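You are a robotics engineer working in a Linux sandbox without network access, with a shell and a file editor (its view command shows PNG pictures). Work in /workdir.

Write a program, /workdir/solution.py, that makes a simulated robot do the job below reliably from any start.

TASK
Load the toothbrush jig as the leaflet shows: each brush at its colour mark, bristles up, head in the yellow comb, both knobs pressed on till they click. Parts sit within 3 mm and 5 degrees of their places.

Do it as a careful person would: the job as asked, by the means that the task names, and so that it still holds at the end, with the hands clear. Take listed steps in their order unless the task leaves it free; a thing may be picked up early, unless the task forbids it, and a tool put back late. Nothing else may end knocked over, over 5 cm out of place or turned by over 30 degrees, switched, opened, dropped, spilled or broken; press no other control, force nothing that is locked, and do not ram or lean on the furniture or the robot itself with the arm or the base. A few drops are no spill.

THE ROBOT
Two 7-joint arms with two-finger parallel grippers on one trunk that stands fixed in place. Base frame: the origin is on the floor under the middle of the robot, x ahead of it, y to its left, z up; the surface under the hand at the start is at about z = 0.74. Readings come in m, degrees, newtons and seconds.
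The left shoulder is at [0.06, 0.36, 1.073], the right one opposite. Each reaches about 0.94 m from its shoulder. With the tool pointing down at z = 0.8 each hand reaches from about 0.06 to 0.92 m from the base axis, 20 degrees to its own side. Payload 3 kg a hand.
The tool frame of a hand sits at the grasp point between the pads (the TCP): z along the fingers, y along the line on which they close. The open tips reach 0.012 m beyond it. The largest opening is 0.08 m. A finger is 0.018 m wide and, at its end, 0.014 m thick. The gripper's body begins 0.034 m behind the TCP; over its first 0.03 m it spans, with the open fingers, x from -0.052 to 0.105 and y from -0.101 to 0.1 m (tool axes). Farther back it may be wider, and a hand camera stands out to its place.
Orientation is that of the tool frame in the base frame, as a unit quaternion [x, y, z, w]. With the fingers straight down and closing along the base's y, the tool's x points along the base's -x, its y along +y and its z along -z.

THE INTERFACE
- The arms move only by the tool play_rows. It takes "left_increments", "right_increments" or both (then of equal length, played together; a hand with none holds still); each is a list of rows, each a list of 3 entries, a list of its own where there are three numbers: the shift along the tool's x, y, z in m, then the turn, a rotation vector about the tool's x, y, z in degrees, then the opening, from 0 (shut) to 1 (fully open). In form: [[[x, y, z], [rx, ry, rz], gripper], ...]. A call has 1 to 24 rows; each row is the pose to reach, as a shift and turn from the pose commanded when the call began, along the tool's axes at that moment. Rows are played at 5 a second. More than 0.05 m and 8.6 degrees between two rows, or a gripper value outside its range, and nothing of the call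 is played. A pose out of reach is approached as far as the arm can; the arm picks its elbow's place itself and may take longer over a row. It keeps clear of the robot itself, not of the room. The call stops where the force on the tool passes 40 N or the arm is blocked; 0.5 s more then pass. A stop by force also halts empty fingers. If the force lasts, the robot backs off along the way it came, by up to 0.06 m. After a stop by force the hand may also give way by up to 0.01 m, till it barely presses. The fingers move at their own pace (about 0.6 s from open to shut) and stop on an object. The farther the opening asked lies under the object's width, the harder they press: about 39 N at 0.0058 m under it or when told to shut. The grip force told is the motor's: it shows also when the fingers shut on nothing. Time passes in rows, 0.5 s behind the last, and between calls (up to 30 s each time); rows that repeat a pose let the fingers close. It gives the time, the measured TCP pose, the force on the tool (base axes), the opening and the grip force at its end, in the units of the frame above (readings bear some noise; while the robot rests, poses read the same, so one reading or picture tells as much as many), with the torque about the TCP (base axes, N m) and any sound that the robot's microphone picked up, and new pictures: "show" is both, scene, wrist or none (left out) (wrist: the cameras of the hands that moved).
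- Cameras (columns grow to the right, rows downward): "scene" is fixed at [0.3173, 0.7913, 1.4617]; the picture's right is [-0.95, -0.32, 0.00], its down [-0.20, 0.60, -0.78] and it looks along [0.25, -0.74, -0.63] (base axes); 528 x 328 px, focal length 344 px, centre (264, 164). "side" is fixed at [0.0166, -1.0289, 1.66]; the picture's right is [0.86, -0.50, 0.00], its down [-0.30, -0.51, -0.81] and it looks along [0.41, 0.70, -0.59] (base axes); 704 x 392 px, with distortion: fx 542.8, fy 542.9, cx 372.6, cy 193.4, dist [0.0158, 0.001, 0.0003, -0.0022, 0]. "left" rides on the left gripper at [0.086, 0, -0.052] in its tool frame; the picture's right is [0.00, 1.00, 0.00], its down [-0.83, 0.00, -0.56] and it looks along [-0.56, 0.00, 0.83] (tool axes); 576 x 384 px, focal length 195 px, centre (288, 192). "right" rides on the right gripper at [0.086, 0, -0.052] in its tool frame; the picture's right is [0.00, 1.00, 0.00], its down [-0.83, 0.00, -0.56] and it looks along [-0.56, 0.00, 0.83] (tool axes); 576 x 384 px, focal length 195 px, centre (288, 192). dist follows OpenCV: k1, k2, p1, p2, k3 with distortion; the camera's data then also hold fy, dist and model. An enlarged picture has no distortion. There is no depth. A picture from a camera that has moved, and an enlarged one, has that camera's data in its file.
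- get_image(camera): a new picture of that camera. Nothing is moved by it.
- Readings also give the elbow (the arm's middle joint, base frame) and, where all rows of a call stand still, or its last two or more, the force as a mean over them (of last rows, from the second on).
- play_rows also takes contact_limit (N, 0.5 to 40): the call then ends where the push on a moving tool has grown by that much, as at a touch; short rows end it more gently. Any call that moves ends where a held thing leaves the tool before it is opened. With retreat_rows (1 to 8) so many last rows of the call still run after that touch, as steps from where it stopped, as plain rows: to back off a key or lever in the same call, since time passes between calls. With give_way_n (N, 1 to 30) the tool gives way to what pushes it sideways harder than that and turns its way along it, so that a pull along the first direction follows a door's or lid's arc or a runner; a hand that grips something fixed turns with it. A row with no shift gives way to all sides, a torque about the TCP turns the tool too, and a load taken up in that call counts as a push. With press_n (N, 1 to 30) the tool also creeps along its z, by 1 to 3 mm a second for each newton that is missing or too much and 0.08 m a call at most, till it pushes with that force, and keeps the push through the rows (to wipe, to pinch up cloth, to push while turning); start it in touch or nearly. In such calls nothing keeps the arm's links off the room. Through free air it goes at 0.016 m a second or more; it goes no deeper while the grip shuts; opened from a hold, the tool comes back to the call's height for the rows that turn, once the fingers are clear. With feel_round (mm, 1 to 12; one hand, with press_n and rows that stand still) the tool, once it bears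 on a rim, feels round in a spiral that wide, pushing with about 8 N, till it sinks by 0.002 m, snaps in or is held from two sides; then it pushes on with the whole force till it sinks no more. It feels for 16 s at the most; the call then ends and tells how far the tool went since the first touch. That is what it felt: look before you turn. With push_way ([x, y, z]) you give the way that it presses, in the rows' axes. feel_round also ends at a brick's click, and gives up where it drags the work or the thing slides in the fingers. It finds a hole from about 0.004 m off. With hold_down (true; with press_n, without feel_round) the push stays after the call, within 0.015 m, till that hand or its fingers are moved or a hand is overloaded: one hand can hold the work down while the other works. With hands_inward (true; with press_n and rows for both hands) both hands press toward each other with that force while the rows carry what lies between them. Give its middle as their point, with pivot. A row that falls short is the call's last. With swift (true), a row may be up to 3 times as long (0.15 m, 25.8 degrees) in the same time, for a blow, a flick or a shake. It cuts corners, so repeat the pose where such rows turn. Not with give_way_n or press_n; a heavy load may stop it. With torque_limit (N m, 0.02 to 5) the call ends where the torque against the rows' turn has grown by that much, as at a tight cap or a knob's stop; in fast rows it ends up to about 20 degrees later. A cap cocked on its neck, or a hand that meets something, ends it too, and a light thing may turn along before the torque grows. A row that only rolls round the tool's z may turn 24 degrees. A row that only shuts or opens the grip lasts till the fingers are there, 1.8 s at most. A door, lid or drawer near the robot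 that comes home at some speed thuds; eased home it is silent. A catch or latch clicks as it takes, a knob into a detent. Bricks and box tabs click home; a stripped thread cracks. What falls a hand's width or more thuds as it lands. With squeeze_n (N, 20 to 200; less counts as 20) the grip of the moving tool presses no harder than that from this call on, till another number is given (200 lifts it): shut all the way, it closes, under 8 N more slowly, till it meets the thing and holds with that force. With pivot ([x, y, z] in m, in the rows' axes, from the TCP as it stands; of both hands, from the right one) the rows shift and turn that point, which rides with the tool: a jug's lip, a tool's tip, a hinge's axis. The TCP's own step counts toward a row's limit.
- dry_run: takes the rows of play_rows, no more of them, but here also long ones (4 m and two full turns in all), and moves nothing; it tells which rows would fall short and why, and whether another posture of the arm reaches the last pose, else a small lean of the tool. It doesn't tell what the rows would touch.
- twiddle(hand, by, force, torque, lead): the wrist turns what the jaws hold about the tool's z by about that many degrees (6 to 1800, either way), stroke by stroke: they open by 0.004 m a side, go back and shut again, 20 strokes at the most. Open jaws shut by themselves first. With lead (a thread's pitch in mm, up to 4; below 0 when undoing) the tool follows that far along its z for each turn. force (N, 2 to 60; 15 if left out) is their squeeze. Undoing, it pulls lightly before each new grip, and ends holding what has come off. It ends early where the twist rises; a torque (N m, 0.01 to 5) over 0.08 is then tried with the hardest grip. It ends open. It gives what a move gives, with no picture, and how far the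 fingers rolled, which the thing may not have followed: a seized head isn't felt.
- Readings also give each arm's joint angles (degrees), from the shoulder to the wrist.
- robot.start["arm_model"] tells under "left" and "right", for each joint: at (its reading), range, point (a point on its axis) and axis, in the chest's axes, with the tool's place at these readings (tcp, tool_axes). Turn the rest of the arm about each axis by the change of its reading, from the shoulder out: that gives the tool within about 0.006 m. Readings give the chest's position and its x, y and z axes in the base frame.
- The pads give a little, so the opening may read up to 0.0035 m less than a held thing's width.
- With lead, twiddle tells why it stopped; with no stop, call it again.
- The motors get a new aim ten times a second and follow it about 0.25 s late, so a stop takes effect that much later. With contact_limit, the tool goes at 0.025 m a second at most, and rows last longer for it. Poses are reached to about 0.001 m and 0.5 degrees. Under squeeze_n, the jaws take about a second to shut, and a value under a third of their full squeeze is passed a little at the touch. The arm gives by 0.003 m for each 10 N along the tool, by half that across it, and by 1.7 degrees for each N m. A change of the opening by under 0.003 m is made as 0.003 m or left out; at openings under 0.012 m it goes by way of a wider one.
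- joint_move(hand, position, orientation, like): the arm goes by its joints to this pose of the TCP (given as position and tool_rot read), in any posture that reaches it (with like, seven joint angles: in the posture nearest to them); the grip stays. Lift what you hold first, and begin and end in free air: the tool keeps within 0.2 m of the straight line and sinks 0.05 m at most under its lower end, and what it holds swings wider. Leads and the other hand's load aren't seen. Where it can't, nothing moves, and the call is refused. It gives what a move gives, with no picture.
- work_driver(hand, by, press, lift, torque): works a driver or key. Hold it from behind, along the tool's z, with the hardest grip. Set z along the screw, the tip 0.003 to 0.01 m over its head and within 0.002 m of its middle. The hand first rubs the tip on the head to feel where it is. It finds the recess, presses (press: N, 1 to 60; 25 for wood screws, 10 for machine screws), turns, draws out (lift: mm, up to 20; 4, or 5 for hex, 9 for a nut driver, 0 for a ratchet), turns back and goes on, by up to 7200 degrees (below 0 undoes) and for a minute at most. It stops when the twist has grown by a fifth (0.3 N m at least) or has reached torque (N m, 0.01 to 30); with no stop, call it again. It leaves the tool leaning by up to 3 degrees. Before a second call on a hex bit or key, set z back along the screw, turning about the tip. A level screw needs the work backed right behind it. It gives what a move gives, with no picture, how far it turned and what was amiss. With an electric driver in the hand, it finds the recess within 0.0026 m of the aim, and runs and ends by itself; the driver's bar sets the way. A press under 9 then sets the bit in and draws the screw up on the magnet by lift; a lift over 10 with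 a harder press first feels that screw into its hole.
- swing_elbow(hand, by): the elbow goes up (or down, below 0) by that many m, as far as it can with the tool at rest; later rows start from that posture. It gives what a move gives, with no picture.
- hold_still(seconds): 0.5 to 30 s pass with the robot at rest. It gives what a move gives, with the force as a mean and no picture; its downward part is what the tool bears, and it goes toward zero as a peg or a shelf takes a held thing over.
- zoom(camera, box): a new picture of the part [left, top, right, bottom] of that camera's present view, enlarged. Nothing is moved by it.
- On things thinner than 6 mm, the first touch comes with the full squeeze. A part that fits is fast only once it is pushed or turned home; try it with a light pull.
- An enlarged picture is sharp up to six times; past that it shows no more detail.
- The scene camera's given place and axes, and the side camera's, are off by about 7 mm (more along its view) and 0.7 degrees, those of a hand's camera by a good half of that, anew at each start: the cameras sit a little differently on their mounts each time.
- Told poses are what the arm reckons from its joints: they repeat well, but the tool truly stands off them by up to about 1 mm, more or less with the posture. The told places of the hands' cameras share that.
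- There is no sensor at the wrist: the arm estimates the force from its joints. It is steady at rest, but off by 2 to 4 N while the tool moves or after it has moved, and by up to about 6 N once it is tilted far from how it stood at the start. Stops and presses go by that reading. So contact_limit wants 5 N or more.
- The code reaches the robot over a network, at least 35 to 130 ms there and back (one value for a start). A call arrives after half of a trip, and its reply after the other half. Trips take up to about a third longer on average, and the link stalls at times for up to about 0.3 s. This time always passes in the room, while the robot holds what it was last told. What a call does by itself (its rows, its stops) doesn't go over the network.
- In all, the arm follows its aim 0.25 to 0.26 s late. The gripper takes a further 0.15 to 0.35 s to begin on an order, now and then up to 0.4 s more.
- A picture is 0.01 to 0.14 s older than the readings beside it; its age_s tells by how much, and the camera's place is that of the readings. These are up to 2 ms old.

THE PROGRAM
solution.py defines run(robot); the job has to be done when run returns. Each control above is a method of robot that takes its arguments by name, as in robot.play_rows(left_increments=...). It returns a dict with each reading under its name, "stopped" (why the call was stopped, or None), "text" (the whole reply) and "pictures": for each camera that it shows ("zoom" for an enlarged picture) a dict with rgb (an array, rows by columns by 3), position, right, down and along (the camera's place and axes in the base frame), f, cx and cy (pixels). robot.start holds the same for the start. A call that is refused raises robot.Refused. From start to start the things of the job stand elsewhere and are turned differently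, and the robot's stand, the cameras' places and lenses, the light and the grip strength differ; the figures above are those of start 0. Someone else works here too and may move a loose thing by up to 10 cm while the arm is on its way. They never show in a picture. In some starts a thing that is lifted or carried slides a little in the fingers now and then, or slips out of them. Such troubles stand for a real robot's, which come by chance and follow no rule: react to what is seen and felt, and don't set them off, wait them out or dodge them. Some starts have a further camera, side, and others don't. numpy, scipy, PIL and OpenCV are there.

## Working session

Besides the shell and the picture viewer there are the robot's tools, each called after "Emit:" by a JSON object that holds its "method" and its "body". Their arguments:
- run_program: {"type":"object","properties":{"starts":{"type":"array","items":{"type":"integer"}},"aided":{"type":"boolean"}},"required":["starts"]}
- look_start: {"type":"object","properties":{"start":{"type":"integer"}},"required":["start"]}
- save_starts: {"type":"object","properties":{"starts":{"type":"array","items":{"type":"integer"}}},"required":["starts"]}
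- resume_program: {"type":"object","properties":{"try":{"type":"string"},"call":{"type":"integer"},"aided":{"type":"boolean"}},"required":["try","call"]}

Start 0 reads:
time_s: 0.0
left_position: [0.5321, 0.154, 1.0547]
left_tool_rot: [-0.001, 1.0, 0.0, 0.0]
left_force: [0.0, 0.0, 0.0]
left_moment: [0.0, 0.0, 0.0]
left_finger_gap: 0.08
left_grip_force: 0.0
left_joint angles: [18.9, -4.5, 4.6, 126.4, 0.4, 58.1, 23.3]
left_elbow: [0.1119, 0.3352, 1.3941]
right_position: [0.4441, -0.3067, 1.042]
right_tool_rot: [-0.001, 1.0, 0.0, 0.0]
right_force: [0.0, 0.0, 0.0]
right_moment: [0.0, 0.0, 0.0]
right_finger_gap: 0.08
right_grip_force: 0.1
right_joint angles: [3.0, -26.4, 4.8, 149.9, 2.5, 56.4, 5.8]
right_elbow: [-0.0073, -0.3568, 1.393]
chest position: [-0.0002, -0.0002, 1.073]
chest axes: [[1.0, 0.0004, 0.0], [-0.0004, 1.0, 0.0], [0.0, 0.0, 1.0]]
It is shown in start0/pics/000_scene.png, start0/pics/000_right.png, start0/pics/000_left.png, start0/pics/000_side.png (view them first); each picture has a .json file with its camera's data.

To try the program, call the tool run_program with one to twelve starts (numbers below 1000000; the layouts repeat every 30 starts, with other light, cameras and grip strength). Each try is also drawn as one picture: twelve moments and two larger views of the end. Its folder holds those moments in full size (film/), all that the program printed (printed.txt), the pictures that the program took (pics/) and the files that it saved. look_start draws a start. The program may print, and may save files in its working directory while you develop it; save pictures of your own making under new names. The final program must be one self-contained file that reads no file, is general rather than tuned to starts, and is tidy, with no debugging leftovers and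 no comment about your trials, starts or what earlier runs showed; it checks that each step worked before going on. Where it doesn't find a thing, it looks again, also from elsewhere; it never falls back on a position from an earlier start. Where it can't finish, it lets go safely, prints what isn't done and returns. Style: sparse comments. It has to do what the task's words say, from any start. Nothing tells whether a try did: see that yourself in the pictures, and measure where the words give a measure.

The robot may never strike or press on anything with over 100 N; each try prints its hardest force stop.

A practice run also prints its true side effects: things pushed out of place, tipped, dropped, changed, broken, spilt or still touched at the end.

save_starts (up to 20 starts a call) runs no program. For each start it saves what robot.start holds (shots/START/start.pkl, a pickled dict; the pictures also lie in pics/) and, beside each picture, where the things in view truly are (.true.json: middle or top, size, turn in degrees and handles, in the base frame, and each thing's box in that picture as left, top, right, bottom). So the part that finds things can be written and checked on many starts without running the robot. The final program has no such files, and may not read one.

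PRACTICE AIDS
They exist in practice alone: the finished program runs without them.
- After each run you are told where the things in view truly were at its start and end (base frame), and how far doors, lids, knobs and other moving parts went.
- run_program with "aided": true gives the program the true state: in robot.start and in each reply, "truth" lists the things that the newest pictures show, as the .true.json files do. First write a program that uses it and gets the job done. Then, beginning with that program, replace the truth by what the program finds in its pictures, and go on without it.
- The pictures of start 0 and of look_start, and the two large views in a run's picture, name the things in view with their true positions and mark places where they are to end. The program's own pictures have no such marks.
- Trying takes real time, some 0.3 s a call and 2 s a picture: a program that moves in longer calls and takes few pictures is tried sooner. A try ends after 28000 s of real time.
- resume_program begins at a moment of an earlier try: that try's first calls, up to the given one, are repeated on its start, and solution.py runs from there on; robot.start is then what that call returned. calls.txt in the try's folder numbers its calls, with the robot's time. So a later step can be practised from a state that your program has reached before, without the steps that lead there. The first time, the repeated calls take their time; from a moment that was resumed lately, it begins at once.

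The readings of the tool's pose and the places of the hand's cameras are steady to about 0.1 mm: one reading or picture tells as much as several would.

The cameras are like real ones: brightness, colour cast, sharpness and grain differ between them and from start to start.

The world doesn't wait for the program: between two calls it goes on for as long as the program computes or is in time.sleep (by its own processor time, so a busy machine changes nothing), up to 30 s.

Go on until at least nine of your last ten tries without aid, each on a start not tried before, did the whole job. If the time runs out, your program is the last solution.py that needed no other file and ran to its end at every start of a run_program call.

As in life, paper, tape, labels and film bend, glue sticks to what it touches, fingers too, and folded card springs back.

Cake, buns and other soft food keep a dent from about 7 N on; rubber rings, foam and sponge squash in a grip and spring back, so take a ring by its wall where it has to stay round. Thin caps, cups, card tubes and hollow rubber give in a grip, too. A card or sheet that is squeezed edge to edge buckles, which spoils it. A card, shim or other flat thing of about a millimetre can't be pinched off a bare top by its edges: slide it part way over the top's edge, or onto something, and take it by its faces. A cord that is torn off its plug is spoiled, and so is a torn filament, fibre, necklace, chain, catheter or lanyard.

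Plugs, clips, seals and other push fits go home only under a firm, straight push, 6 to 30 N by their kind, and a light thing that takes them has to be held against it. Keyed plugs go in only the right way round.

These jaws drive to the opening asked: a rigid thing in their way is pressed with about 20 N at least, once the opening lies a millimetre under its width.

```bash
cd /workdir; ls -laR . | head -50; for f in start0/pics/*.json; do echo $f; cat $f; echo; done; nproc; free -g; python3 -c "import cv2, scipy, numpy; print(cv2.__version__, scipy.__version__, numpy.__version__)"
```

```text
.:
total 16
drwxr-xr-x  4 agent agent 4096 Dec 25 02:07 .
drwxr-xr-x 22 root  root  4096 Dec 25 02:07 ..
drwxr-xr-x  2 agent agent 4096 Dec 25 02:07 pics
drwxr-xr-x  3 agent agent 4096 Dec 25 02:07 start0

./pics:
total 8
drwxr-xr-x 2 agent agent 4096 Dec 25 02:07 .
drwxr-xr-x 4 agent agent 4096 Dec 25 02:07 ..

./start0:
total 12
drwxr-xr-x 3 agent agent 4096 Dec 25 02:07 .
drwxr-xr-x 4 agent agent 4096 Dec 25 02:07 ..
drwxr-xr-x 2 agent agent 4096 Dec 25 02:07 pics

./start0/pics:
total 1388
drwxr-xr-x 2 agent agent   4096 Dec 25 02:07 .
drwxr-xr-x 3 agent agent   4096 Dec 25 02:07 ..
-rw-r--r-- 1 agent agent    194 Jan  1  1970 000_left.json
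-rw-r--r-- 1 agent agent 357134 Jan  1  1970 000_left.png
-rw-r--r-- 1 agent agent    195 Jan  1  1970 000_right.json
-rw-r--r-- 1 agent agent 272289 Jan  1  1970 000_right.png
-rw-r--r-- 1 agent agent    199 Jan  1  1970 000_scene.json
-rw-r--r-- 1 agent agent 297587 Jan  1  1970 000_scene.png
-rw-r--r-- 1 agent agent    274 Jan  1  1970 000_side.json
-rw-r--r-- 1 agent agent 461376 Jan  1  1970 000_side.png
start0/pics/000_left.json
{"position": [0.4454, 0.1531, 1.1066], "right": [-0.0018, 1.0, -0.0011], "down": [0.8271, 0.0021, 0.562], "along": [0.562, 0.0001, -0.8271], "f": 195.1, "cx": 288.0, "cy": 192.0, "age_s": 0.085}
start0/pics/000_right.json
{"position": [0.3581, -0.3066, 1.093], "right": [-0.0015, 1.0, -0.0011], "down": [0.8271, 0.0019, 0.562], "along": [0.562, -0.0001, -0.8271], "f": 195.1, "cx": 288.0, "cy": 192.0, "age_s": 0.109}
start0/pics/000_scene.json
{"position": [0.3173, 0.7913, 1.4617], "right": [-0.9479, -0.3186, 0.0], "down": [-0.2003, 0.5958, -0.7777], "along": [0.2478, -0.7372, -0.6286], "f": 344.0, "cx": 264.0, "cy": 164.0, "age_s": 0.101}
start0/pics/000_side.json
{"position": [0.0166, -1.0289, 1.66], "right": [0.8641, -0.5033, 0.0], "down": [-0.2954, -0.5071, -0.8097], "along": [0.4075, 0.6997, -0.5868], "f": 542.8, "cx": 372.6, "cy": 193.4, "fy": 542.9, "dist": [0.0158, 0.001, 0.0003, -0.0022, 0], "model": "radial", "age_s": 0.112}
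2
               total        used        free      shared  buff/cache   available
Mem:               3           0           3           0           0           3
Swap:              0           0           0
4.12.0 1.16.1 2.3.5
```

View /workdir/start0/pics/000_scene.png

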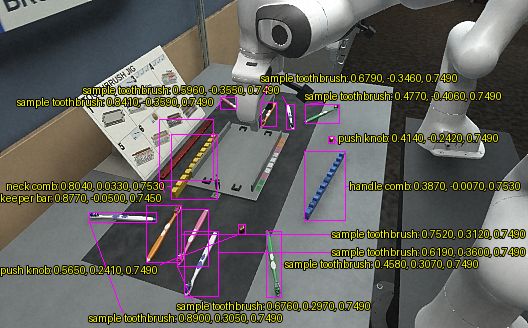

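View /workdir/start0/pics/000_right.png

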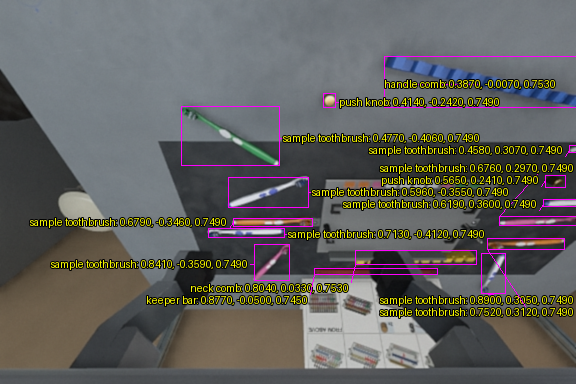

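View /workdir/start0/pics/000_left.png

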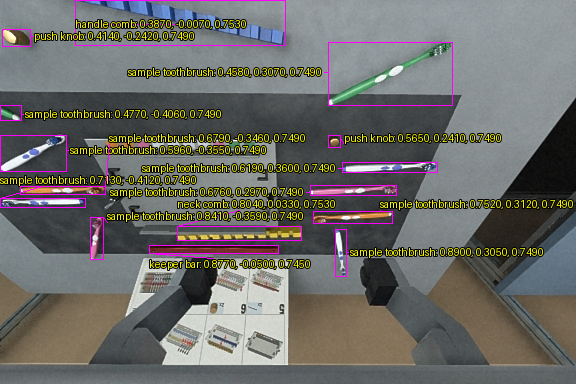

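View /workdir/start0/pics/000_side.png

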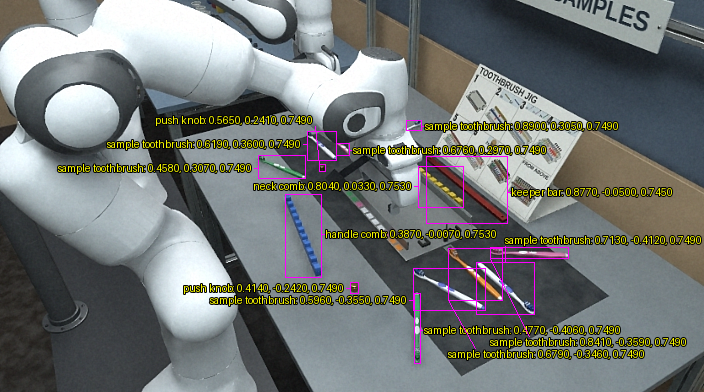

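Emit:
{"method": "save_starts", "body": {"starts": [0,1,2,3,4,5,6,7,8,9,10,11,12,13,14,15,16,17,18,19]}}

```text
shots/0: start.pkl, pics/000_scene.true.json, pics/000_right.true.json, pics/000_left.true.json, pics/000_side.true.json
shots/1: start.pkl, pics/000_scene.true.json, pics/000_right.true.json, pics/000_left.true.json, pics/000_side.true.json
shots/2: start.pkl, pics/000_scene.true.json, pics/000_right.true.json, pics/000_left.true.json, pics/000_side.true.json
shots/3: start.pkl, pics/000_scene.true.json, pics/000_right.true.json, pics/000_left.true.json, pics/000_side.true.json
shots/4: start.pkl, pics/000_scene.true.json, pics/000_right.true.json, pics/000_left.true.json, pics/000_side.true.json
shots/5: start.pkl, pics/000_scene.true.json, pics/000_right.true.json, pics/000_left.true.json, pics/000_side.true.json
shots/6: start.pkl, pics/000_scene.true.json, pics/000_right.true.json, pics/000_left.true.json, pics/000_side.true.json
shots/7: start.pkl, pics/000_scene.true.json, pics/000_right.true.json, pics/000_left.true.json, pics/000_side.true.json
shots/8: start.pkl, pics/000_scene.true.json, pics/000_right.true.json, pics/000_left.true.json, pics/000_side.true.json
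shots/9: start.pkl, pics/000_scene.true.json, pics/000_right.true.json, pics/000_left.true.json, pics/000_side.true.json
shots/10: start.pkl, pics/000_scene.true.json, pics/000_right.true.json, pics/000_left.true.json, pics/000_side.true.json
shots/11: start.pkl, pics/000_scene.true.json, pics/000_right.true.json, pics/000_left.true.json, pics/000_side.true.json
shots/12: start.pkl, pics/000_scene.true.json, pics/000_right.true.json, pics/000_left.true.json, pics/000_side.true.json
shots/13: start.pkl, pics/000_scene.true.json, pics/000_right.true.json, pics/000_left.true.json, pics/000_side.true.json
shots/14: start.pkl, pics/000_scene.true.json, pics/000_right.true.json, pics/000_left.true.json, pics/000_side.true.json
shots/15: start.pkl, pics/000_scene.true.json, pics/000_right.true.json, pics/000_left.true.json, pics/000_side.true.json
shots/16: start.pkl, pics/000_scene.true.json, pics/000_right.true.json, pics/000_left.true.json, pics/000_side.true.json
shots/17: start.pkl, pics/000_scene.true.json, pics/000_right.true.json, pics/000_left.true.json, pics/000_side.true.json
shots/18: start.pkl, pics/000_scene.true.json, pics/000_right.true.json, pics/000_left.true.json, pics/000_side.true.json
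shots/19: start.pkl, pics/000_scene.true.json, pics/000_right.true.json, pics/000_left.true.json, pics/000_side.true.json
```

Emit:
{"method": "save_starts", "body": {"starts": [20,21,22,23,24,25,26,27,28,29]}}

```text
shots/20: start.pkl, pics/000_scene.true.json, pics/000_right.true.json, pics/000_left.true.json, pics/000_side.true.json
shots/21: start.pkl, pics/000_scene.true.json, pics/000_right.true.json, pics/000_left.true.json, pics/000_side.true.json
shots/22: start.pkl, pics/000_scene.true.json, pics/000_right.true.json, pics/000_left.true.json, pics/000_side.true.json
shots/23: start.pkl, pics/000_scene.true.json, pics/000_right.true.json, pics/000_left.true.json, pics/000_side.true.json
shots/24: start.pkl, pics/000_scene.true.json, pics/000_right.true.json, pics/000_left.true.json, pics/000_side.true.json
shots/25: start.pkl, pics/000_scene.true.json, pics/000_right.true.json, pics/000_left.true.json, pics/000_side.true.json
shots/26: start.pkl, pics/000_scene.true.json, pics/000_right.true.json, pics/000_left.true.json, pics/000_side.true.json
shots/27: start.pkl, pics/000_scene.true.json, pics/000_right.true.json, pics/000_left.true.json, pics/000_side.true.json
shots/28: start.pkl, pics/000_scene.true.json, pics/000_right.true.json, pics/000_left.true.json, pics/000_side.true.json
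shots/29: start.pkl, pics/000_scene.true.json, pics/000_right.true.json, pics/000_left.true.json, pics/000_side.true.json
```

```bash
cd /workdir; ls shots/0/pics; cat shots/0/pics/000_scene.true.json; echo; python3 -c "
import pickle
d=pickle.load(open('shots/0/start.pkl','rb'))
for k,v in d.items():
    if k=='pictures':
        for c,p in v.items(): print(c,{a:(b if a!='rgb' else b.shape) for a,b in p.items()})
    else: print(k,v)
"
```

```text
000_left.json
000_left.png
000_left.true.json
000_right.json
000_right.png
000_right.true.json
000_scene.json
000_scene.png
000_scene.true.json
000_side.json
000_side.png
000_side.true.json
{"time_s": 0.0, "things": [{"name": "handle comb", "centre": [0.387, -0.007, 0.753], "size": [0.312, 0.014, 0.026], "yaw": -99.0, "tilt": 0, "foot_top_z": [0.74, 0.766], "box": [304, 151, 345, 220]}, {"name": "neck comb", "centre": [0.804, 0.033, 0.753], "size": [0.312, 0.014, 0.026], "yaw": 92.0, "tilt": 0, "foot_top_z": [0.74, 0.766], "box": [171, 134, 217, 199]}, {"name": "sample toothbrush", "centre": [0.458, 0.307, 0.749], "size": [0.186, 0.014, 0.018], "yaw": 116.0, "tilt": 0, "foot_top_z": [0.74, 0.758], "box": [266, 231, 281, 297]}, {"name": "sample toothbrush", "centre": [0.477, -0.406, 0.749], "size": [0.186, 0.014, 0.018], "yaw": -124.0, "tilt": 0, "foot_top_z": [0.74, 0.758], "box": [305, 104, 339, 123]}, {"name": "sample toothbrush", "centre": [0.676, 0.297, 0.749], "size": [0.186, 0.014, 0.018], "yaw": 94.0, "tilt": 0, "foot_top_z": [0.74, 0.758], "box": [177, 209, 208, 266]}, {"name": "sample toothbrush", "centre": [0.596, -0.355, 0.749], "size": [0.186, 0.014, 0.018], "yaw": 112.0, "tilt": 0, "foot_top_z": [0.74, 0.758], "box": [286, 104, 294, 129]}, {"name": "sample toothbrush", "centre": [0.89, 0.305, 0.749], "size": [0.186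, 0.014, 0.018], "yaw": 14.0, "tilt": 0, "foot_top_z": [0.74, 0.758], "box": [89, 212, 156, 222]}, {"name": "sample toothbrush", "centre": [0.713, -0.412, 0.749], "size": [0.186, 0.014, 0.018], "yaw": -89.0, "tilt": 0, "foot_top_z": [0.74, 0.758]}, {"name": "sample toothbrush", "centre": [0.619, 0.36, 0.749], "size": [0.186, 0.014, 0.018], "yaw": 94.0, "tilt": 0, "foot_top_z": [0.74, 0.758], "box": [184, 231, 218, 296]}, {"name": "sample toothbrush", "centre": [0.841, -0.359, 0.749], "size": [0.186, 0.014, 0.018], "yaw": 147.0, "tilt": 0, "foot_top_z": [0.74, 0.758], "box": [220, 97, 236, 109]}, {"name": "sample toothbrush", "centre": [0.679, -0.346, 0.749], "size": [0.186, 0.014, 0.018], "yaw": 92.0, "tilt": 0, "foot_top_z": [0.74, 0.758], "box": [261, 102, 276, 126]}, {"name": "sample toothbrush", "centre": [0.752, 0.312, 0.749], "size": [0.186, 0.014, 0.018], "yaw": -85.0, "tilt": 0, "foot_top_z": [0.74, 0.758], "box": [146, 205, 181, 262]}, {"name": "keeper bar", "centre": [0.877, -0.05, 0.745], "size": [0.356, 0.018, 0.01], "yaw": -90.0, "tilt": 0, "foot_top_z": [0.74, 0.75], "box": [159, 119, 213, 180]}, {"name": "push knob", "centre": [0.565, 0.241, 0.749], "size": [0.018, 0.018, 0.018], "yaw": 42.0, "tilt": 0, "foot_top_z": [0.74, 0.758], "box": [238, 224, 245, 234]}, {"name": "push knob", "centre": [0.414, -0.242, 0.749], "size": [0.018, 0.018, 0.018], "yaw": -73.0, "tilt": 0, "foot_top_z": [0.74, 0.758], "box": [328, 136, 334, 143]}]}
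stopped None
text time_s: 0.0
left_position: [0.5321, 0.154, 1.0547]
left_tool_rot: [-0.001, 1.0, 0.0, 0.0]
left_force: [0.0, 0.0, 0.0]
left_moment: [0.0, 0.0, 0.0]
left_finger_gap: 0.08
left_grip_force: 0.0
left_joint angles: [18.9, -4.5, 4.6, 126.4, 0.4, 58.1, 23.3]
left_elbow: [0.1119, 0.3352, 1.3941]
right_position: [0.4441, -0.3067, 1.042]
right_tool_rot: [-0.001, 1.0, 0.0, 0.0]
right_force: [0.0, 0.0, 0.0]
right_moment: [0.0, 0.0, 0.0]
right_finger_gap: 0.08
right_grip_force: 0.1
right_joint angles: [3.0, -26.4, 4.8, 149.9, 2.5, 56.4, 5.8]
right_elbow: [-0.0073, -0.3568, 1.393]
chest position: [-0.0002, -0.0002, 1.073]
chest axes: [[1.0, 0.0004, 0.0], [-0.0004, 1.0, 0.0], [0.0, 0.0, 1.0]]
time_s 0.0
left_position [0.5321, 0.154, 1.0547]
left_tool_rot [-0.001, 1.0, 0.0, 0.0]
left_force [0.0, 0.0, 0.0]
left_moment [0.0, 0.0, 0.0]
left_finger_gap 0.08
left_grip_force 0.0
left_joint angles [18.9, -4.5, 4.6, 126.4, 0.4, 58.1, 23.3]
left_elbow [0.1119, 0.3352, 1.3941]
right_position [0.4441, -0.3067, 1.042]
right_tool_rot [-0.001, 1.0, 0.0, 0.0]
right_force [0.0, 0.0, 0.0]
right_moment [0.0, 0.0, 0.0]
right_finger_gap 0.08
right_grip_force 0.1
right_joint angles [3.0, -26.4, 4.8, 149.9, 2.5, 56.4, 5.8]
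right_elbow [-0.0073, -0.3568, 1.393]
chest position [-0.0002, -0.0002, 1.073]
chest axes [[1.0, 0.0004, 0.0], [-0.0004, 1.0, 0.0], [0.0, 0.0, 1.0]]
scene {'position': array([0.3173, 0.7913, 1.4617]), 'right': array([-0.9479, -0.3186,  0.    ]), 'down': array([-0.2003,  0.5958, -0.7777]), 'along': array([ 0.2478, -0.7372, -0.6286]), 'f': 344.0, 'cx': 264.0, 'cy': 164.0, 'age_s': 0.101, 'rgb': (328, 528, 3)}
right {'position': array([ 0.3581, -0.3066,  1.093 ]), 'right': array([-0.0015,  1.    , -0.0011]), 'down': array([0.8271, 0.0019, 0.562 ]), 'along': array([ 5.620e-01, -1.000e-04, -8.271e-01]), 'f': 195.1, 'cx': 288.0, 'cy': 192.0, 'age_s': 0.109, 'rgb': (384, 576, 3)}
left {'position': array([0.4454, 0.1531, 1.1066]), 'right': array([-0.0018,  1.    , -0.0011]), 'down': array([0.8271, 0.0021, 0.562 ]), 'along': array([ 5.620e-01,  1.000e-04, -8.271e-01]), 'f': 195.1, 'cx': 288.0, 'cy': 192.0, 'age_s': 0.085, 'rgb': (384, 576, 3)}
side {'position': array([ 0.0166, -1.0289,  1.66  ]), 'right': array([ 0.8641, -0.5033,  0.    ]), 'down': array([-0.2954, -0.5071, -0.8097]), 'along': array([ 0.4075,  0.6997, -0.5868]), 'f': 542.8, 'cx': 372.6, 'cy': 193.4, 'fy': 542.9, 'dist': array([ 0.0158,  0.001 ,  0.0003, -0.0022,  0.    ]), 'model': 'radial', 'age_s': 0.112, 'rgb': (392, 704, 3)}
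arm_model {'left': {'at': [18.85, -4.49, 4.64, 126.36, 0.43, 58.11, 23.3], 'range': [[-164.0, 164.0], [-99.0, 99.0], [-164.0, 164.0], [6.0, 174.0], [-164.0, 164.0], [-33.0, 179.0], [-209.0, 119.0]], 'point': [[0.06, 0.36, 0.0], [0.06, 0.36, 0.0], [0.0366, 0.368, 0.315], [0.112, 0.3352, 0.3215], [0.4514, 0.1887, 0.1887], [0.4514, 0.1887, 0.1887], [0.5323, 0.1539, 0.0817]], 'axis': [[0.0, 0.0, -1.0], [0.3231, 0.9464, 0.0], [0.074, -0.0253, -0.9969], [0.3984, 0.9172, 0.0063], [-0.7802, 0.3352, 0.5282], [0.3948, 0.9188, 0.0], [-0.0002, 0.0001, 1.0]], 'slides': [False, False, False, False, False, False, False], 'tcp': [0.5323, 0.1539, -0.0183], 'tool_axes': [[-1.0, -0.0009, -0.0002], [-0.0009, 1.0, -0.0001], [0.0002, -0.0001, -1.0]]}, 'right': {'at': [3.0, -26.37, 4.75, 149.88, 2.51, 56.41, 5.83], 'range': [[-164.0, 164.0], [-99.0, 99.0], [-164.0, 164.0], [6.0, 174.0], [-164.0, 164.0], [-33.0, 179.0], [-209.0, 119.0]], 'point': [[0.06, -0.36, 0.0], [0.06, -0.36, 0.0], [-0.0802, -0.3673, 0.2831], [-0.0069, -0.3567, 0.3196], [0.3563, -0.3157, 0.176], [0.3563, -0.3157, 0.176], [0.4439, -0.3068, 0.069]], 'axis': [[0.0, 0.0, 1.0], [-0.0523, 0.9986, 0.0], [-0.4435, -0.0232, 0.896], [-0.1262, 0.9913, -0.0368], [0.8289, 0.085, -0.553], [-0.1022, 0.9948, -0.0002], [0.0003, -0.0002, -1.0]], 'slides': [False, False, False, False, False, False, False], 'tcp': [0.4439, -0.3068, -0.031], 'tool_axes': [[-1.0, -0.0007, -0.0003], [-0.0007, 1.0, -0.0002], [0.0003, -0.0002, -1.0]]}}
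```

Emit:
{"method": "look_start", "body": {"start": 1}}

```text
time_s: 0.0
left_position: [0.591, 0.3183, 1.0086]
left_tool_rot: [0.0, 1.0, 0.0, 0.0]
left_force: [0.0, 0.0, 0.0]
left_moment: [0.0, 0.0, 0.0]
left_finger_gap: 0.08
left_grip_force: 0.0
left_joint angles: [4.9, 1.6, -0.4, 126.3, 0.0, 52.1, 4.5]
left_elbow: [0.1509, 0.353, 1.3869]
right_position: [0.564, -0.1685, 1.0167]
right_tool_rot: [-0.001, 1.0, 0.0, 0.0]
right_force: [0.0, 0.0, 0.0]
right_moment: [0.0, 0.0, 0.0]
right_finger_gap: 0.08
right_grip_force: 0.1
right_joint angles: [16.1, 2.0, 4.7, 124.5, -0.2, 53.5, 20.9]
right_elbow: [0.148, -0.3282, 1.386]
chest position: [-0.0, 0.0001, 1.0729]
chest axes: [[1.0, 0.0004, 0.0], [-0.0004, 1.0, 0.0], [0.0, 0.0, 1.0]]
pictures: runs/003_start1/pics/000_scene.png, runs/003_start1/pics/000_right.png, runs/003_start1/pics/000_left.png, runs/003_start1/pics/000_side.png
```

```bash
cd /workdir; cat > solution.py <<'EOF'
import numpy as np
from PIL import Image
def run(robot):
    print([m for m in dir(robot) if not m.startswith('_')])
    print(robot.start.get('truth'))
    r = robot.zoom(camera='side', box=[440, 55, 620, 225])
    print(r['text']); print({k:(v if k!='rgb' else v.shape) for k,v in r['pictures']['zoom'].items()})
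    r = robot.zoom(camera='side', box=[300, 140, 520, 290])
    r = robot.zoom(camera='scene', box=[55, 40, 205, 185])
    r = robot.zoom(camera='scene', box=[150, 100, 350, 230])
    r = robot.zoom(camera='left', box=[100, 245, 300, 375])
    r = robot.zoom(camera='left', box=[70, 120, 310, 270])
    print(r['text']); print({k:(v if k!='rgb' else v.shape) for k,v in r['pictures']['zoom'].items()})
    print(r.keys())
EOF
```

```text
(no output)
```

Emit:
{"method": "run_program", "body": {"starts": [0], "aided": true}}

```text
start 0: the program ran to its end; ended at 1 s after 6 calls; force stops 0; side effects: none; picture: runs/004_start0/film.png
truly, at the start (base frame, m): handle comb middle [0.387, -0.007, 0.753], turned -99.0 degrees; neck comb middle [0.804, 0.033, 0.753], turned 92.0 degrees; sample toothbrush middle [0.458, 0.307, 0.749], turned 116.0 degrees; sample toothbrush middle [0.477, -0.406, 0.749], turned -124.0 degrees; sample toothbrush middle [0.676, 0.297, 0.749], turned 94.0 degrees; sample toothbrush middle [0.596, -0.355, 0.749], turned 112.0 degrees; sample toothbrush middle [0.89, 0.305, 0.749], turned 14.0 degrees; sample toothbrush middle [0.713, -0.412, 0.749], turned -89.0 degrees; sample toothbrush middle [0.619, 0.36, 0.749], turned 94.0 degrees; sample toothbrush middle [0.841, -0.359, 0.749], turned 147.0 degrees; sample toothbrush middle [0.679, -0.346, 0.749], turned 92.0 degrees; sample toothbrush middle [0.752, 0.312, 0.749], turned -85.0 degrees; keeper bar middle [0.877, -0.05, 0.745], turned -90.0 degrees; push knob middle [0.565, 0.241, 0.749], turned 42.0 degrees; push knob middle [0.414, -0.242, 0.749], turned -73.0 degrees
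truly, at the end (base frame, m): handle comb middle [0.387, -0.007, 0.753], turned -99.0 degrees; neck comb middle [0.804, 0.033, 0.753], turned 92.0 degrees; sample toothbrush middle [0.458, 0.307, 0.749], turned 116.0 degrees; sample toothbrush middle [0.477, -0.406, 0.749], turned -124.0 degrees; sample toothbrush middle [0.676, 0.297, 0.749], turned 94.0 degrees; sample toothbrush middle [0.596, -0.355, 0.749], turned 112.0 degrees; sample toothbrush middle [0.89, 0.305, 0.749], turned 14.0 degrees; sample toothbrush middle [0.713, -0.412, 0.749], turned -89.0 degrees; sample toothbrush middle [0.619, 0.36, 0.749], turned 94.0 degrees; sample toothbrush middle [0.841, -0.359, 0.749], turned 147.0 degrees; sample toothbrush middle [0.679, -0.346, 0.749], turned 92.0 degrees; sample toothbrush middle [0.752, 0.312, 0.749], turned -85.0 degrees; keeper bar middle [0.877, -0.05, 0.745], turned -90.0 degrees; push knob middle [0.565, 0.241, 0.749], turned 42.0 degrees; push knob middle [0.414, -0.242, 0.749], turned -73.0 degrees
op_z': [0.74, 0.758]}, {'name': 'sample toothbrush', 'centre': [0.477, -0.406, 0.749], 'size': [0.186, 0.014, 0.018], 'yaw': -124.0, 'tilt': 0, 'foot_top_z': [0.74, 0.758]}, {'name': 'sample toothbrush', 'centre': [0.676, 0.297, 0.749], 'size': [0.186, 0.014, 0.018], 'yaw': 94.0, 'tilt': 0, 'foot_top_z': [0.74, 0.758]}, {'name': 'sample toothbrush', 'centre': [0.596, -0.355, 0.749], 'size': [0.186, 0.014, 0.018], 'yaw': 112.0, 'tilt': 0, 'foot_top_z': [0.74, 0.758]}, {'name': 'sample toothbrush', 'centre': [0.89, 0.305, 0.749], 'size': [0.186, 0.014, 0.018], 'yaw': 14.0, 'tilt': 0, 'foot_top_z': [0.74, 0.758]}, {'name': 'sample toothbrush', 'centre': [0.713, -0.412, 0.749], 'size': [0.186, 0.014, 0.018], 'yaw': -89.0, 'tilt': 0, 'foot_top_z': [0.74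, 0.758]}, {'name': 'sample toothbrush', 'centre': [0.619, 0.36, 0.749], 'size': [0.186, 0.014, 0.018], 'yaw': 94.0, 'tilt': 0, 'foot_top_z': [0.74, 0.758]}, {'name': 'sample toothbrush', 'centre': [0.841, -0.359, 0.749], 'size': [0.186, 0.014, 0.018], 'yaw': 147.0, 'tilt': 0, 'foot_top_z': [0.74, 0.758]}, {'name': 'sample toothbrush', 'centre': [0.679, -0.346, 0.749], 'size': [0.186, 0.014, 0.018], 'yaw': 92.0, 'tilt': 0, 'foot_top_z': [0.74, 0.758]}, {'name': 'sample toothbrush', 'centre': [0.752, 0.312, 0.749], 'size': [0.186, 0.014, 0.018], 'yaw': -85.0, 'tilt': 0, 'foot_top_z': [0.74, 0.758]}, {'name': 'keeper bar', 'centre': [0.877, -0.05, 0.745], 'size': [0.356, 0.018, 0.01], 'yaw': -90.0, 'tilt': 0, 'foot_top_z': [0.74, 0.75]}, {'name': 'push knob', 'centre': [0.565, 0.241, 0.749], 'size': [0.018, 0.018, 0.018], 'yaw': 42.0, 'tilt': 0, 'foot_top_z': [0.74, 0.758]}, {'name': 'push knob', 'centre': [0.414, -0.242, 0.749], 'size': [0.018, 0.018, 0.018], 'yaw': -73.0, 'tilt': 0, 'foot_top_z': [0.74, 0.758]}]
2.30 times; it has an f, cx and cy of its own
{'position': array([ 0.0166, -1.0289,  1.66  ]), 'right': array([ 0.8641, -0.5033,  0.    ]), 'down': array([-0.2954, -0.5071, -0.8097]), 'along': array([ 0.4075,  0.6997, -0.5868]), 'f': 1247.7, 'cx': -9.9, 'cy': 317.7, 'age_s': 0.112, 'rgb': (390, 704, 3)}
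2.40 times; it has an f, cx and cy of its own
{'position': array([0.4455, 0.153 , 1.1066]), 'right': array([-0.0013,  1.    , -0.0011]), 'down': array([0.827 , 0.0018, 0.5621]), 'along': array([ 5.621e-01, -1.000e-04, -8.271e-01]), 'f': 468.2, 'cx': 523.2, 'cy': 184.8, 'age_s': 0.094, 'rgb': (384, 576, 3)}
dict_keys(['stopped', 'text', '2.40 times; it has an f, cx and cy of its own', 'truth', 'pictures'])
```

```bash
cd /workdir; ls -R runs/004_start0; cat runs/004_start0/calls.txt; head -c 1500 runs/004_start0/printed.txt
```

```text
runs/004_start0:
calls.txt
film
film.png
pics
printed.txt
solution.py

runs/004_start0/film:
00_0s.png
01_0s.png
02_0s.png
03_0s.png
04_0s.png
05_0s.png
06_1s.png
07_1s.png
08_1s.png
09_1s.png
10_1s.png
11_1s.png

runs/004_start0/pics:
000_left.json
000_left.png
000_right.json
000_right.png
000_scene.json
000_scene.png
000_side.json
000_side.png
001_zoom.json
001_zoom.png
002_zoom.json
002_zoom.png
003_zoom.json
003_zoom.png
004_zoom.json
004_zoom.png
005_zoom.json
005_zoom.png
006_zoom.json
006_zoom.png
1 0.1 s zoom
2 0.2 s zoom
3 0.4 s zoom
4 0.5 s zoom
5 0.6 s zoom
6 0.7 s zoom
['Refused', 'start']
[{'name': 'handle comb', 'centre': [0.387, -0.007, 0.753], 'size': [0.312, 0.014, 0.026], 'yaw': -99.0, 'tilt': 0, 'foot_top_z': [0.74, 0.766]}, {'name': 'neck comb', 'centre': [0.804, 0.033, 0.753], 'size': [0.312, 0.014, 0.026], 'yaw': 92.0, 'tilt': 0, 'foot_top_z': [0.74, 0.766]}, {'name': 'sample toothbrush', 'centre': [0.458, 0.307, 0.749], 'size': [0.186, 0.014, 0.018], 'yaw': 116.0, 'tilt': 0, 'foot_top_z': [0.74, 0.758]}, {'name': 'sample toothbrush', 'centre': [0.477, -0.406, 0.749], 'size': [0.186, 0.014, 0.018], 'yaw': -124.0, 'tilt': 0, 'foot_top_z': [0.74, 0.758]}, {'name': 'sample toothbrush', 'centre': [0.676, 0.297, 0.749], 'size':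 [0.186, 0.014, 0.018], 'yaw': 94.0, 'tilt': 0, 'foot_top_z': [0.74, 0.758]}, {'name': 'sample toothbrush', 'centre': [0.596, -0.355, 0.749], 'size': [0.186, 0.014, 0.018], 'yaw': 112.0, 'tilt': 0, 'foot_top_z': [0.74, 0.758]}, {'name': 'sample toothbrush', 'centre': [0.89, 0.305, 0.749], 'size': [0.186, 0.014, 0.018], 'yaw': 14.0, 'tilt': 0, 'foot_top_z': [0.74, 0.758]}, {'name': 'sample toothbrush', 'centre': [0.713, -0.412, 0.749], 'size': [0.186, 0.014, 0.018], 'yaw': -89.0, 'tilt': 0, 'foot_top_z': [0.74, 0.758]}, {'name': 'sample toothbrush', 'centre': [0.619, 0.36, 0.749], 'size': [0.186, 0.014, 0.018], 'yaw': 94.0, 'tilt': 0, 'foot_top_z': [0.74, 0.758]}, {'name': 'sample toothbrush', 'centre': [0.841, -0.359, 0.749], 'size': [0.186, 0.014, 0.018], 'yaw': 147.0, 'tilt': 0, 'foot_top_z': [0.74, 0.758]}, {'
```

View /workdir/runs/004_start0/film.png

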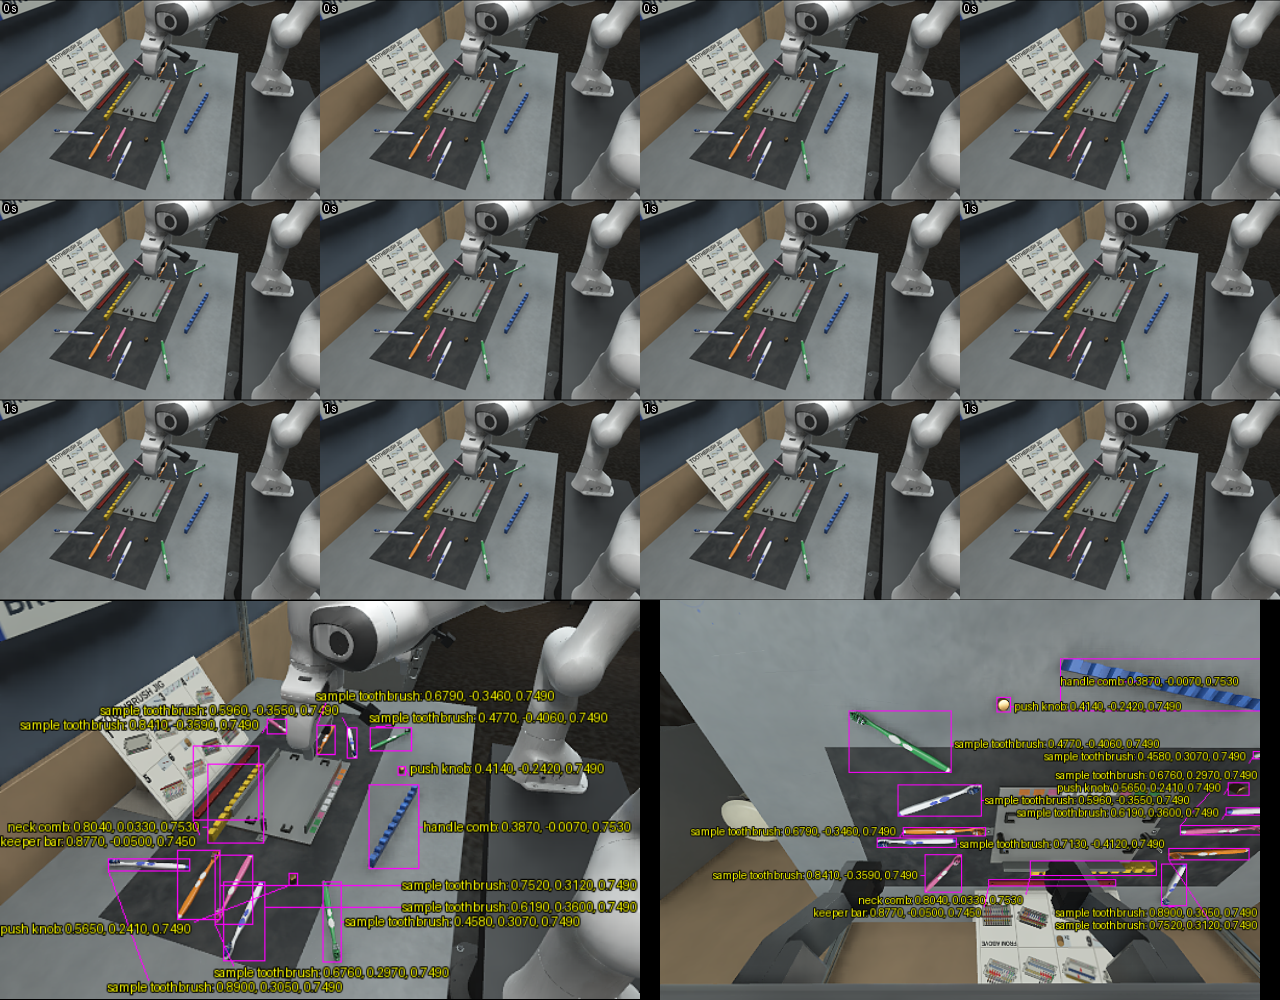

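View /workdir/runs/004_start0/pics/001_zoom.png

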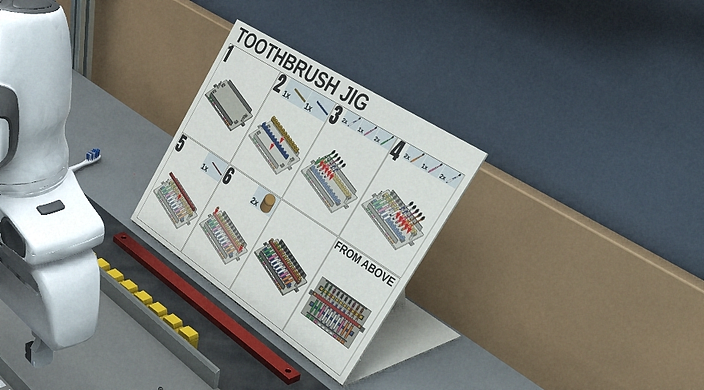

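View /workdir/runs/004_start0/pics/004_zoom.png

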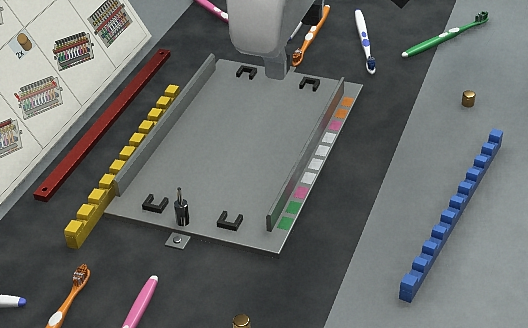

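View /workdir/runs/004_start0/pics/006_zoom.png

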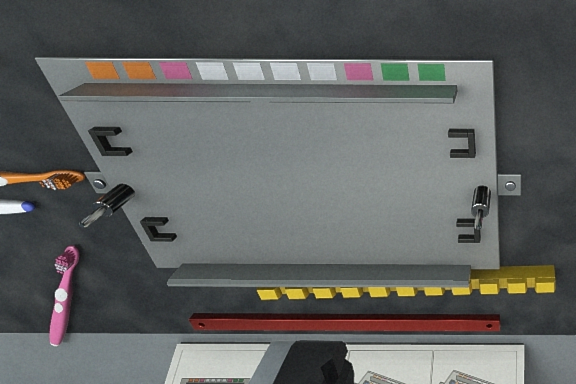

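```bash
cd /workdir; cat > solution.py <<'EOF'
import numpy as np
from scipy.spatial.transform import Rotation as Rot

class Arm:
    def __init__(s, robot, name):
        s.r, s.n = robot, name
        s.read(robot.start); s.g = 1.0
    def read(s, r):
        s.p = np.array(r[s.n+'_position']); s.R = Rot.from_quat(r[s.n+'_tool_rot'])
    def go(s, p, R, g=None, **kw):
        g = s.g if g is None else g; s.g = g
        d = s.R.inv().apply(np.array(p)-s.p); w = (s.R.inv()*R).as_rotvec(degrees=True)
        n = int(max(np.linalg.norm(d)/0.04, np.linalg.norm(w)/8, 0))+1
        rows = [[list(d*k/n), list(w*k/n), g] for k in range(1, n+1)]
        r = s.r.play_rows(**{s.n+'_increments': rows}, **kw)
        s.read(r); print(r['text'])
        return r
def down(yaw, tilt=0):
    return Rot.from_euler('z', yaw, degrees=True)*Rot.from_quat([0,1,0,0])*Rot.from_euler('y', tilt, degrees=True)
def run(robot):
    L = Arm(robot,'left')
    L.go([0.80,0.0,1.0], down(0,0), show='wrist')
    for (x,y) in [(0,0),(1,0),(0,1),(1,1)]:
        pass
    for b in ([440,55,530,120],[520,75,610,140],[440,120,530,185],[500,150,590,215]):
        robot.zoom(camera='side', box=b)
    robot.get_image(camera='left')
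EOF
python3 - <<'EOF'
from PIL import Image
import numpy as np
for part in range(2):
    ims=[Image.open(f'shots/{i}/pics/000_scene.png') for i in range(part*15,part*15+15)]
    print([im.size for im in ims])
    W=Image.new('RGB',(528*3,328*5))
    for k,im in enumerate(ims): W.paste(im.resize((528,328)),((k%3)*528,(k//3)*328))
    W.save(f'pics/m{part}.png')
EOF
```

```text
[(528, 328), (528, 328), (528, 328), (528, 328), (528, 328), (528, 328), (528, 328), (528, 328), (528, 328), (528, 328), (528, 328), (528, 328), (528, 328), (528, 328), (528, 328)]
[(528, 328), (528, 328), (528, 328), (528, 328), (528, 328), (528, 328), (528, 328), (528, 328), (528, 328), (528, 328), (528, 328), (528, 328), (528, 328), (528, 328), (528, 328)]
```

Emit:
{"method": "run_program", "body": {"starts": [0]}}

```text
start 0: the program ran to its end; ended at 4 s after 6 calls; force stops 0; side effects: none; picture: runs/005_start0/film.png
truly, at the start (base frame, m): handle comb middle [0.387, -0.007, 0.753], turned -99.0 degrees; neck comb middle [0.804, 0.033, 0.753], turned 92.0 degrees; sample toothbrush middle [0.458, 0.307, 0.749], turned 116.0 degrees; sample toothbrush middle [0.477, -0.406, 0.749], turned -124.0 degrees; sample toothbrush middle [0.676, 0.297, 0.749], turned 94.0 degrees; sample toothbrush middle [0.596, -0.355, 0.749], turned 112.0 degrees; sample toothbrush middle [0.89, 0.305, 0.749], turned 14.0 degrees; sample toothbrush middle [0.713, -0.412, 0.749], turned -89.0 degrees; sample toothbrush middle [0.619, 0.36, 0.749], turned 94.0 degrees; sample toothbrush middle [0.841, -0.359, 0.749], turned 147.0 degrees; sample toothbrush middle [0.679, -0.346, 0.749], turned 92.0 degrees; sample toothbrush middle [0.752, 0.312, 0.749], turned -85.0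 degrees; keeper bar middle [0.877, -0.05, 0.745], turned -90.0 degrees; push knob middle [0.565, 0.241, 0.749], turned 42.0 degrees; push knob middle [0.414, -0.242, 0.749], turned -73.0 degrees
truly, at the end (base frame, m): handle comb middle [0.387, -0.007, 0.753], turned -99.0 degrees; neck comb middle [0.804, 0.033, 0.753], turned 92.0 degrees; sample toothbrush middle [0.458, 0.307, 0.749], turned 116.0 degrees; sample toothbrush middle [0.477, -0.406, 0.749], turned -124.0 degrees; sample toothbrush middle [0.676, 0.297, 0.749], turned 94.0 degrees; sample toothbrush middle [0.596, -0.355, 0.749], turned 112.0 degrees; sample toothbrush middle [0.89, 0.305, 0.749], turned 14.0 degrees; sample toothbrush middle [0.713, -0.412, 0.749], turned -89.0 degrees; sample toothbrush middle [0.619, 0.36, 0.749], turned 94.0 degrees; sample toothbrush middle [0.841, -0.359, 0.749], turned 147.0 degrees; sample toothbrush middle [0.679, -0.346, 0.749], turned 92.0 degrees; sample toothbrush middle [0.752, 0.312, 0.749], turned -85.0 degrees; keeper bar middle [0.877, -0.05, 0.745], turned -90.0 degrees; push knob middle [0.565, 0.241, 0.749], turned 42.0 degrees; push knob middle [0.414, -0.242, 0.749], turned -73.0 degrees; toothbrush jig leaflet middle [1.014, -0.053, 0.873], turned -90.0 degrees
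time_s: 2.8
left_position: [0.7747, 0.0146, 1.0045]
left_tool_rot: [-0.001, 1.0, 0.0, 0.0]
left_force: [0.0, 0.4, 1.0]
left_moment: [-0.04, -0.2, 0.06]
left_finger_gap: 0.08
left_grip_force: 0.1
left_joint angles: [24.6, 64.4, 4.2, 26.6, -3.8, 89.1, 26.6]
left_elbow: [0.3491, 0.221, 1.1352]
left hand out of reach, approached as far as the arm can: row 8 (row 8: the arm is stretched; short by 0.03 m and 0.0 degrees)
right_position: [0.4441, -0.3067, 1.042]
right_tool_rot: [-0.001, 1.0, 0.0, 0.0]
right_force: [-0.1, -0.6, 0.9]
right_moment: [0.13, -0.01, 0.0]
right_finger_gap: 0.08
right_grip_force: 0.0
right_joint angles: [3.0, -26.3, 4.8, 149.9, 2.5, 56.4, 5.8]
right_elbow: [-0.0073, -0.3568, 1.393]
left joints allow a turn about the tool's z of: [240.0, -90.0]
chest position: [-0.0002, -0.0002, 1.073]
chest axes: [[1.0, 0.0, 0.0], [0.0, 1.0, 0.0], [0.0, 0.0, 1.0]]
```

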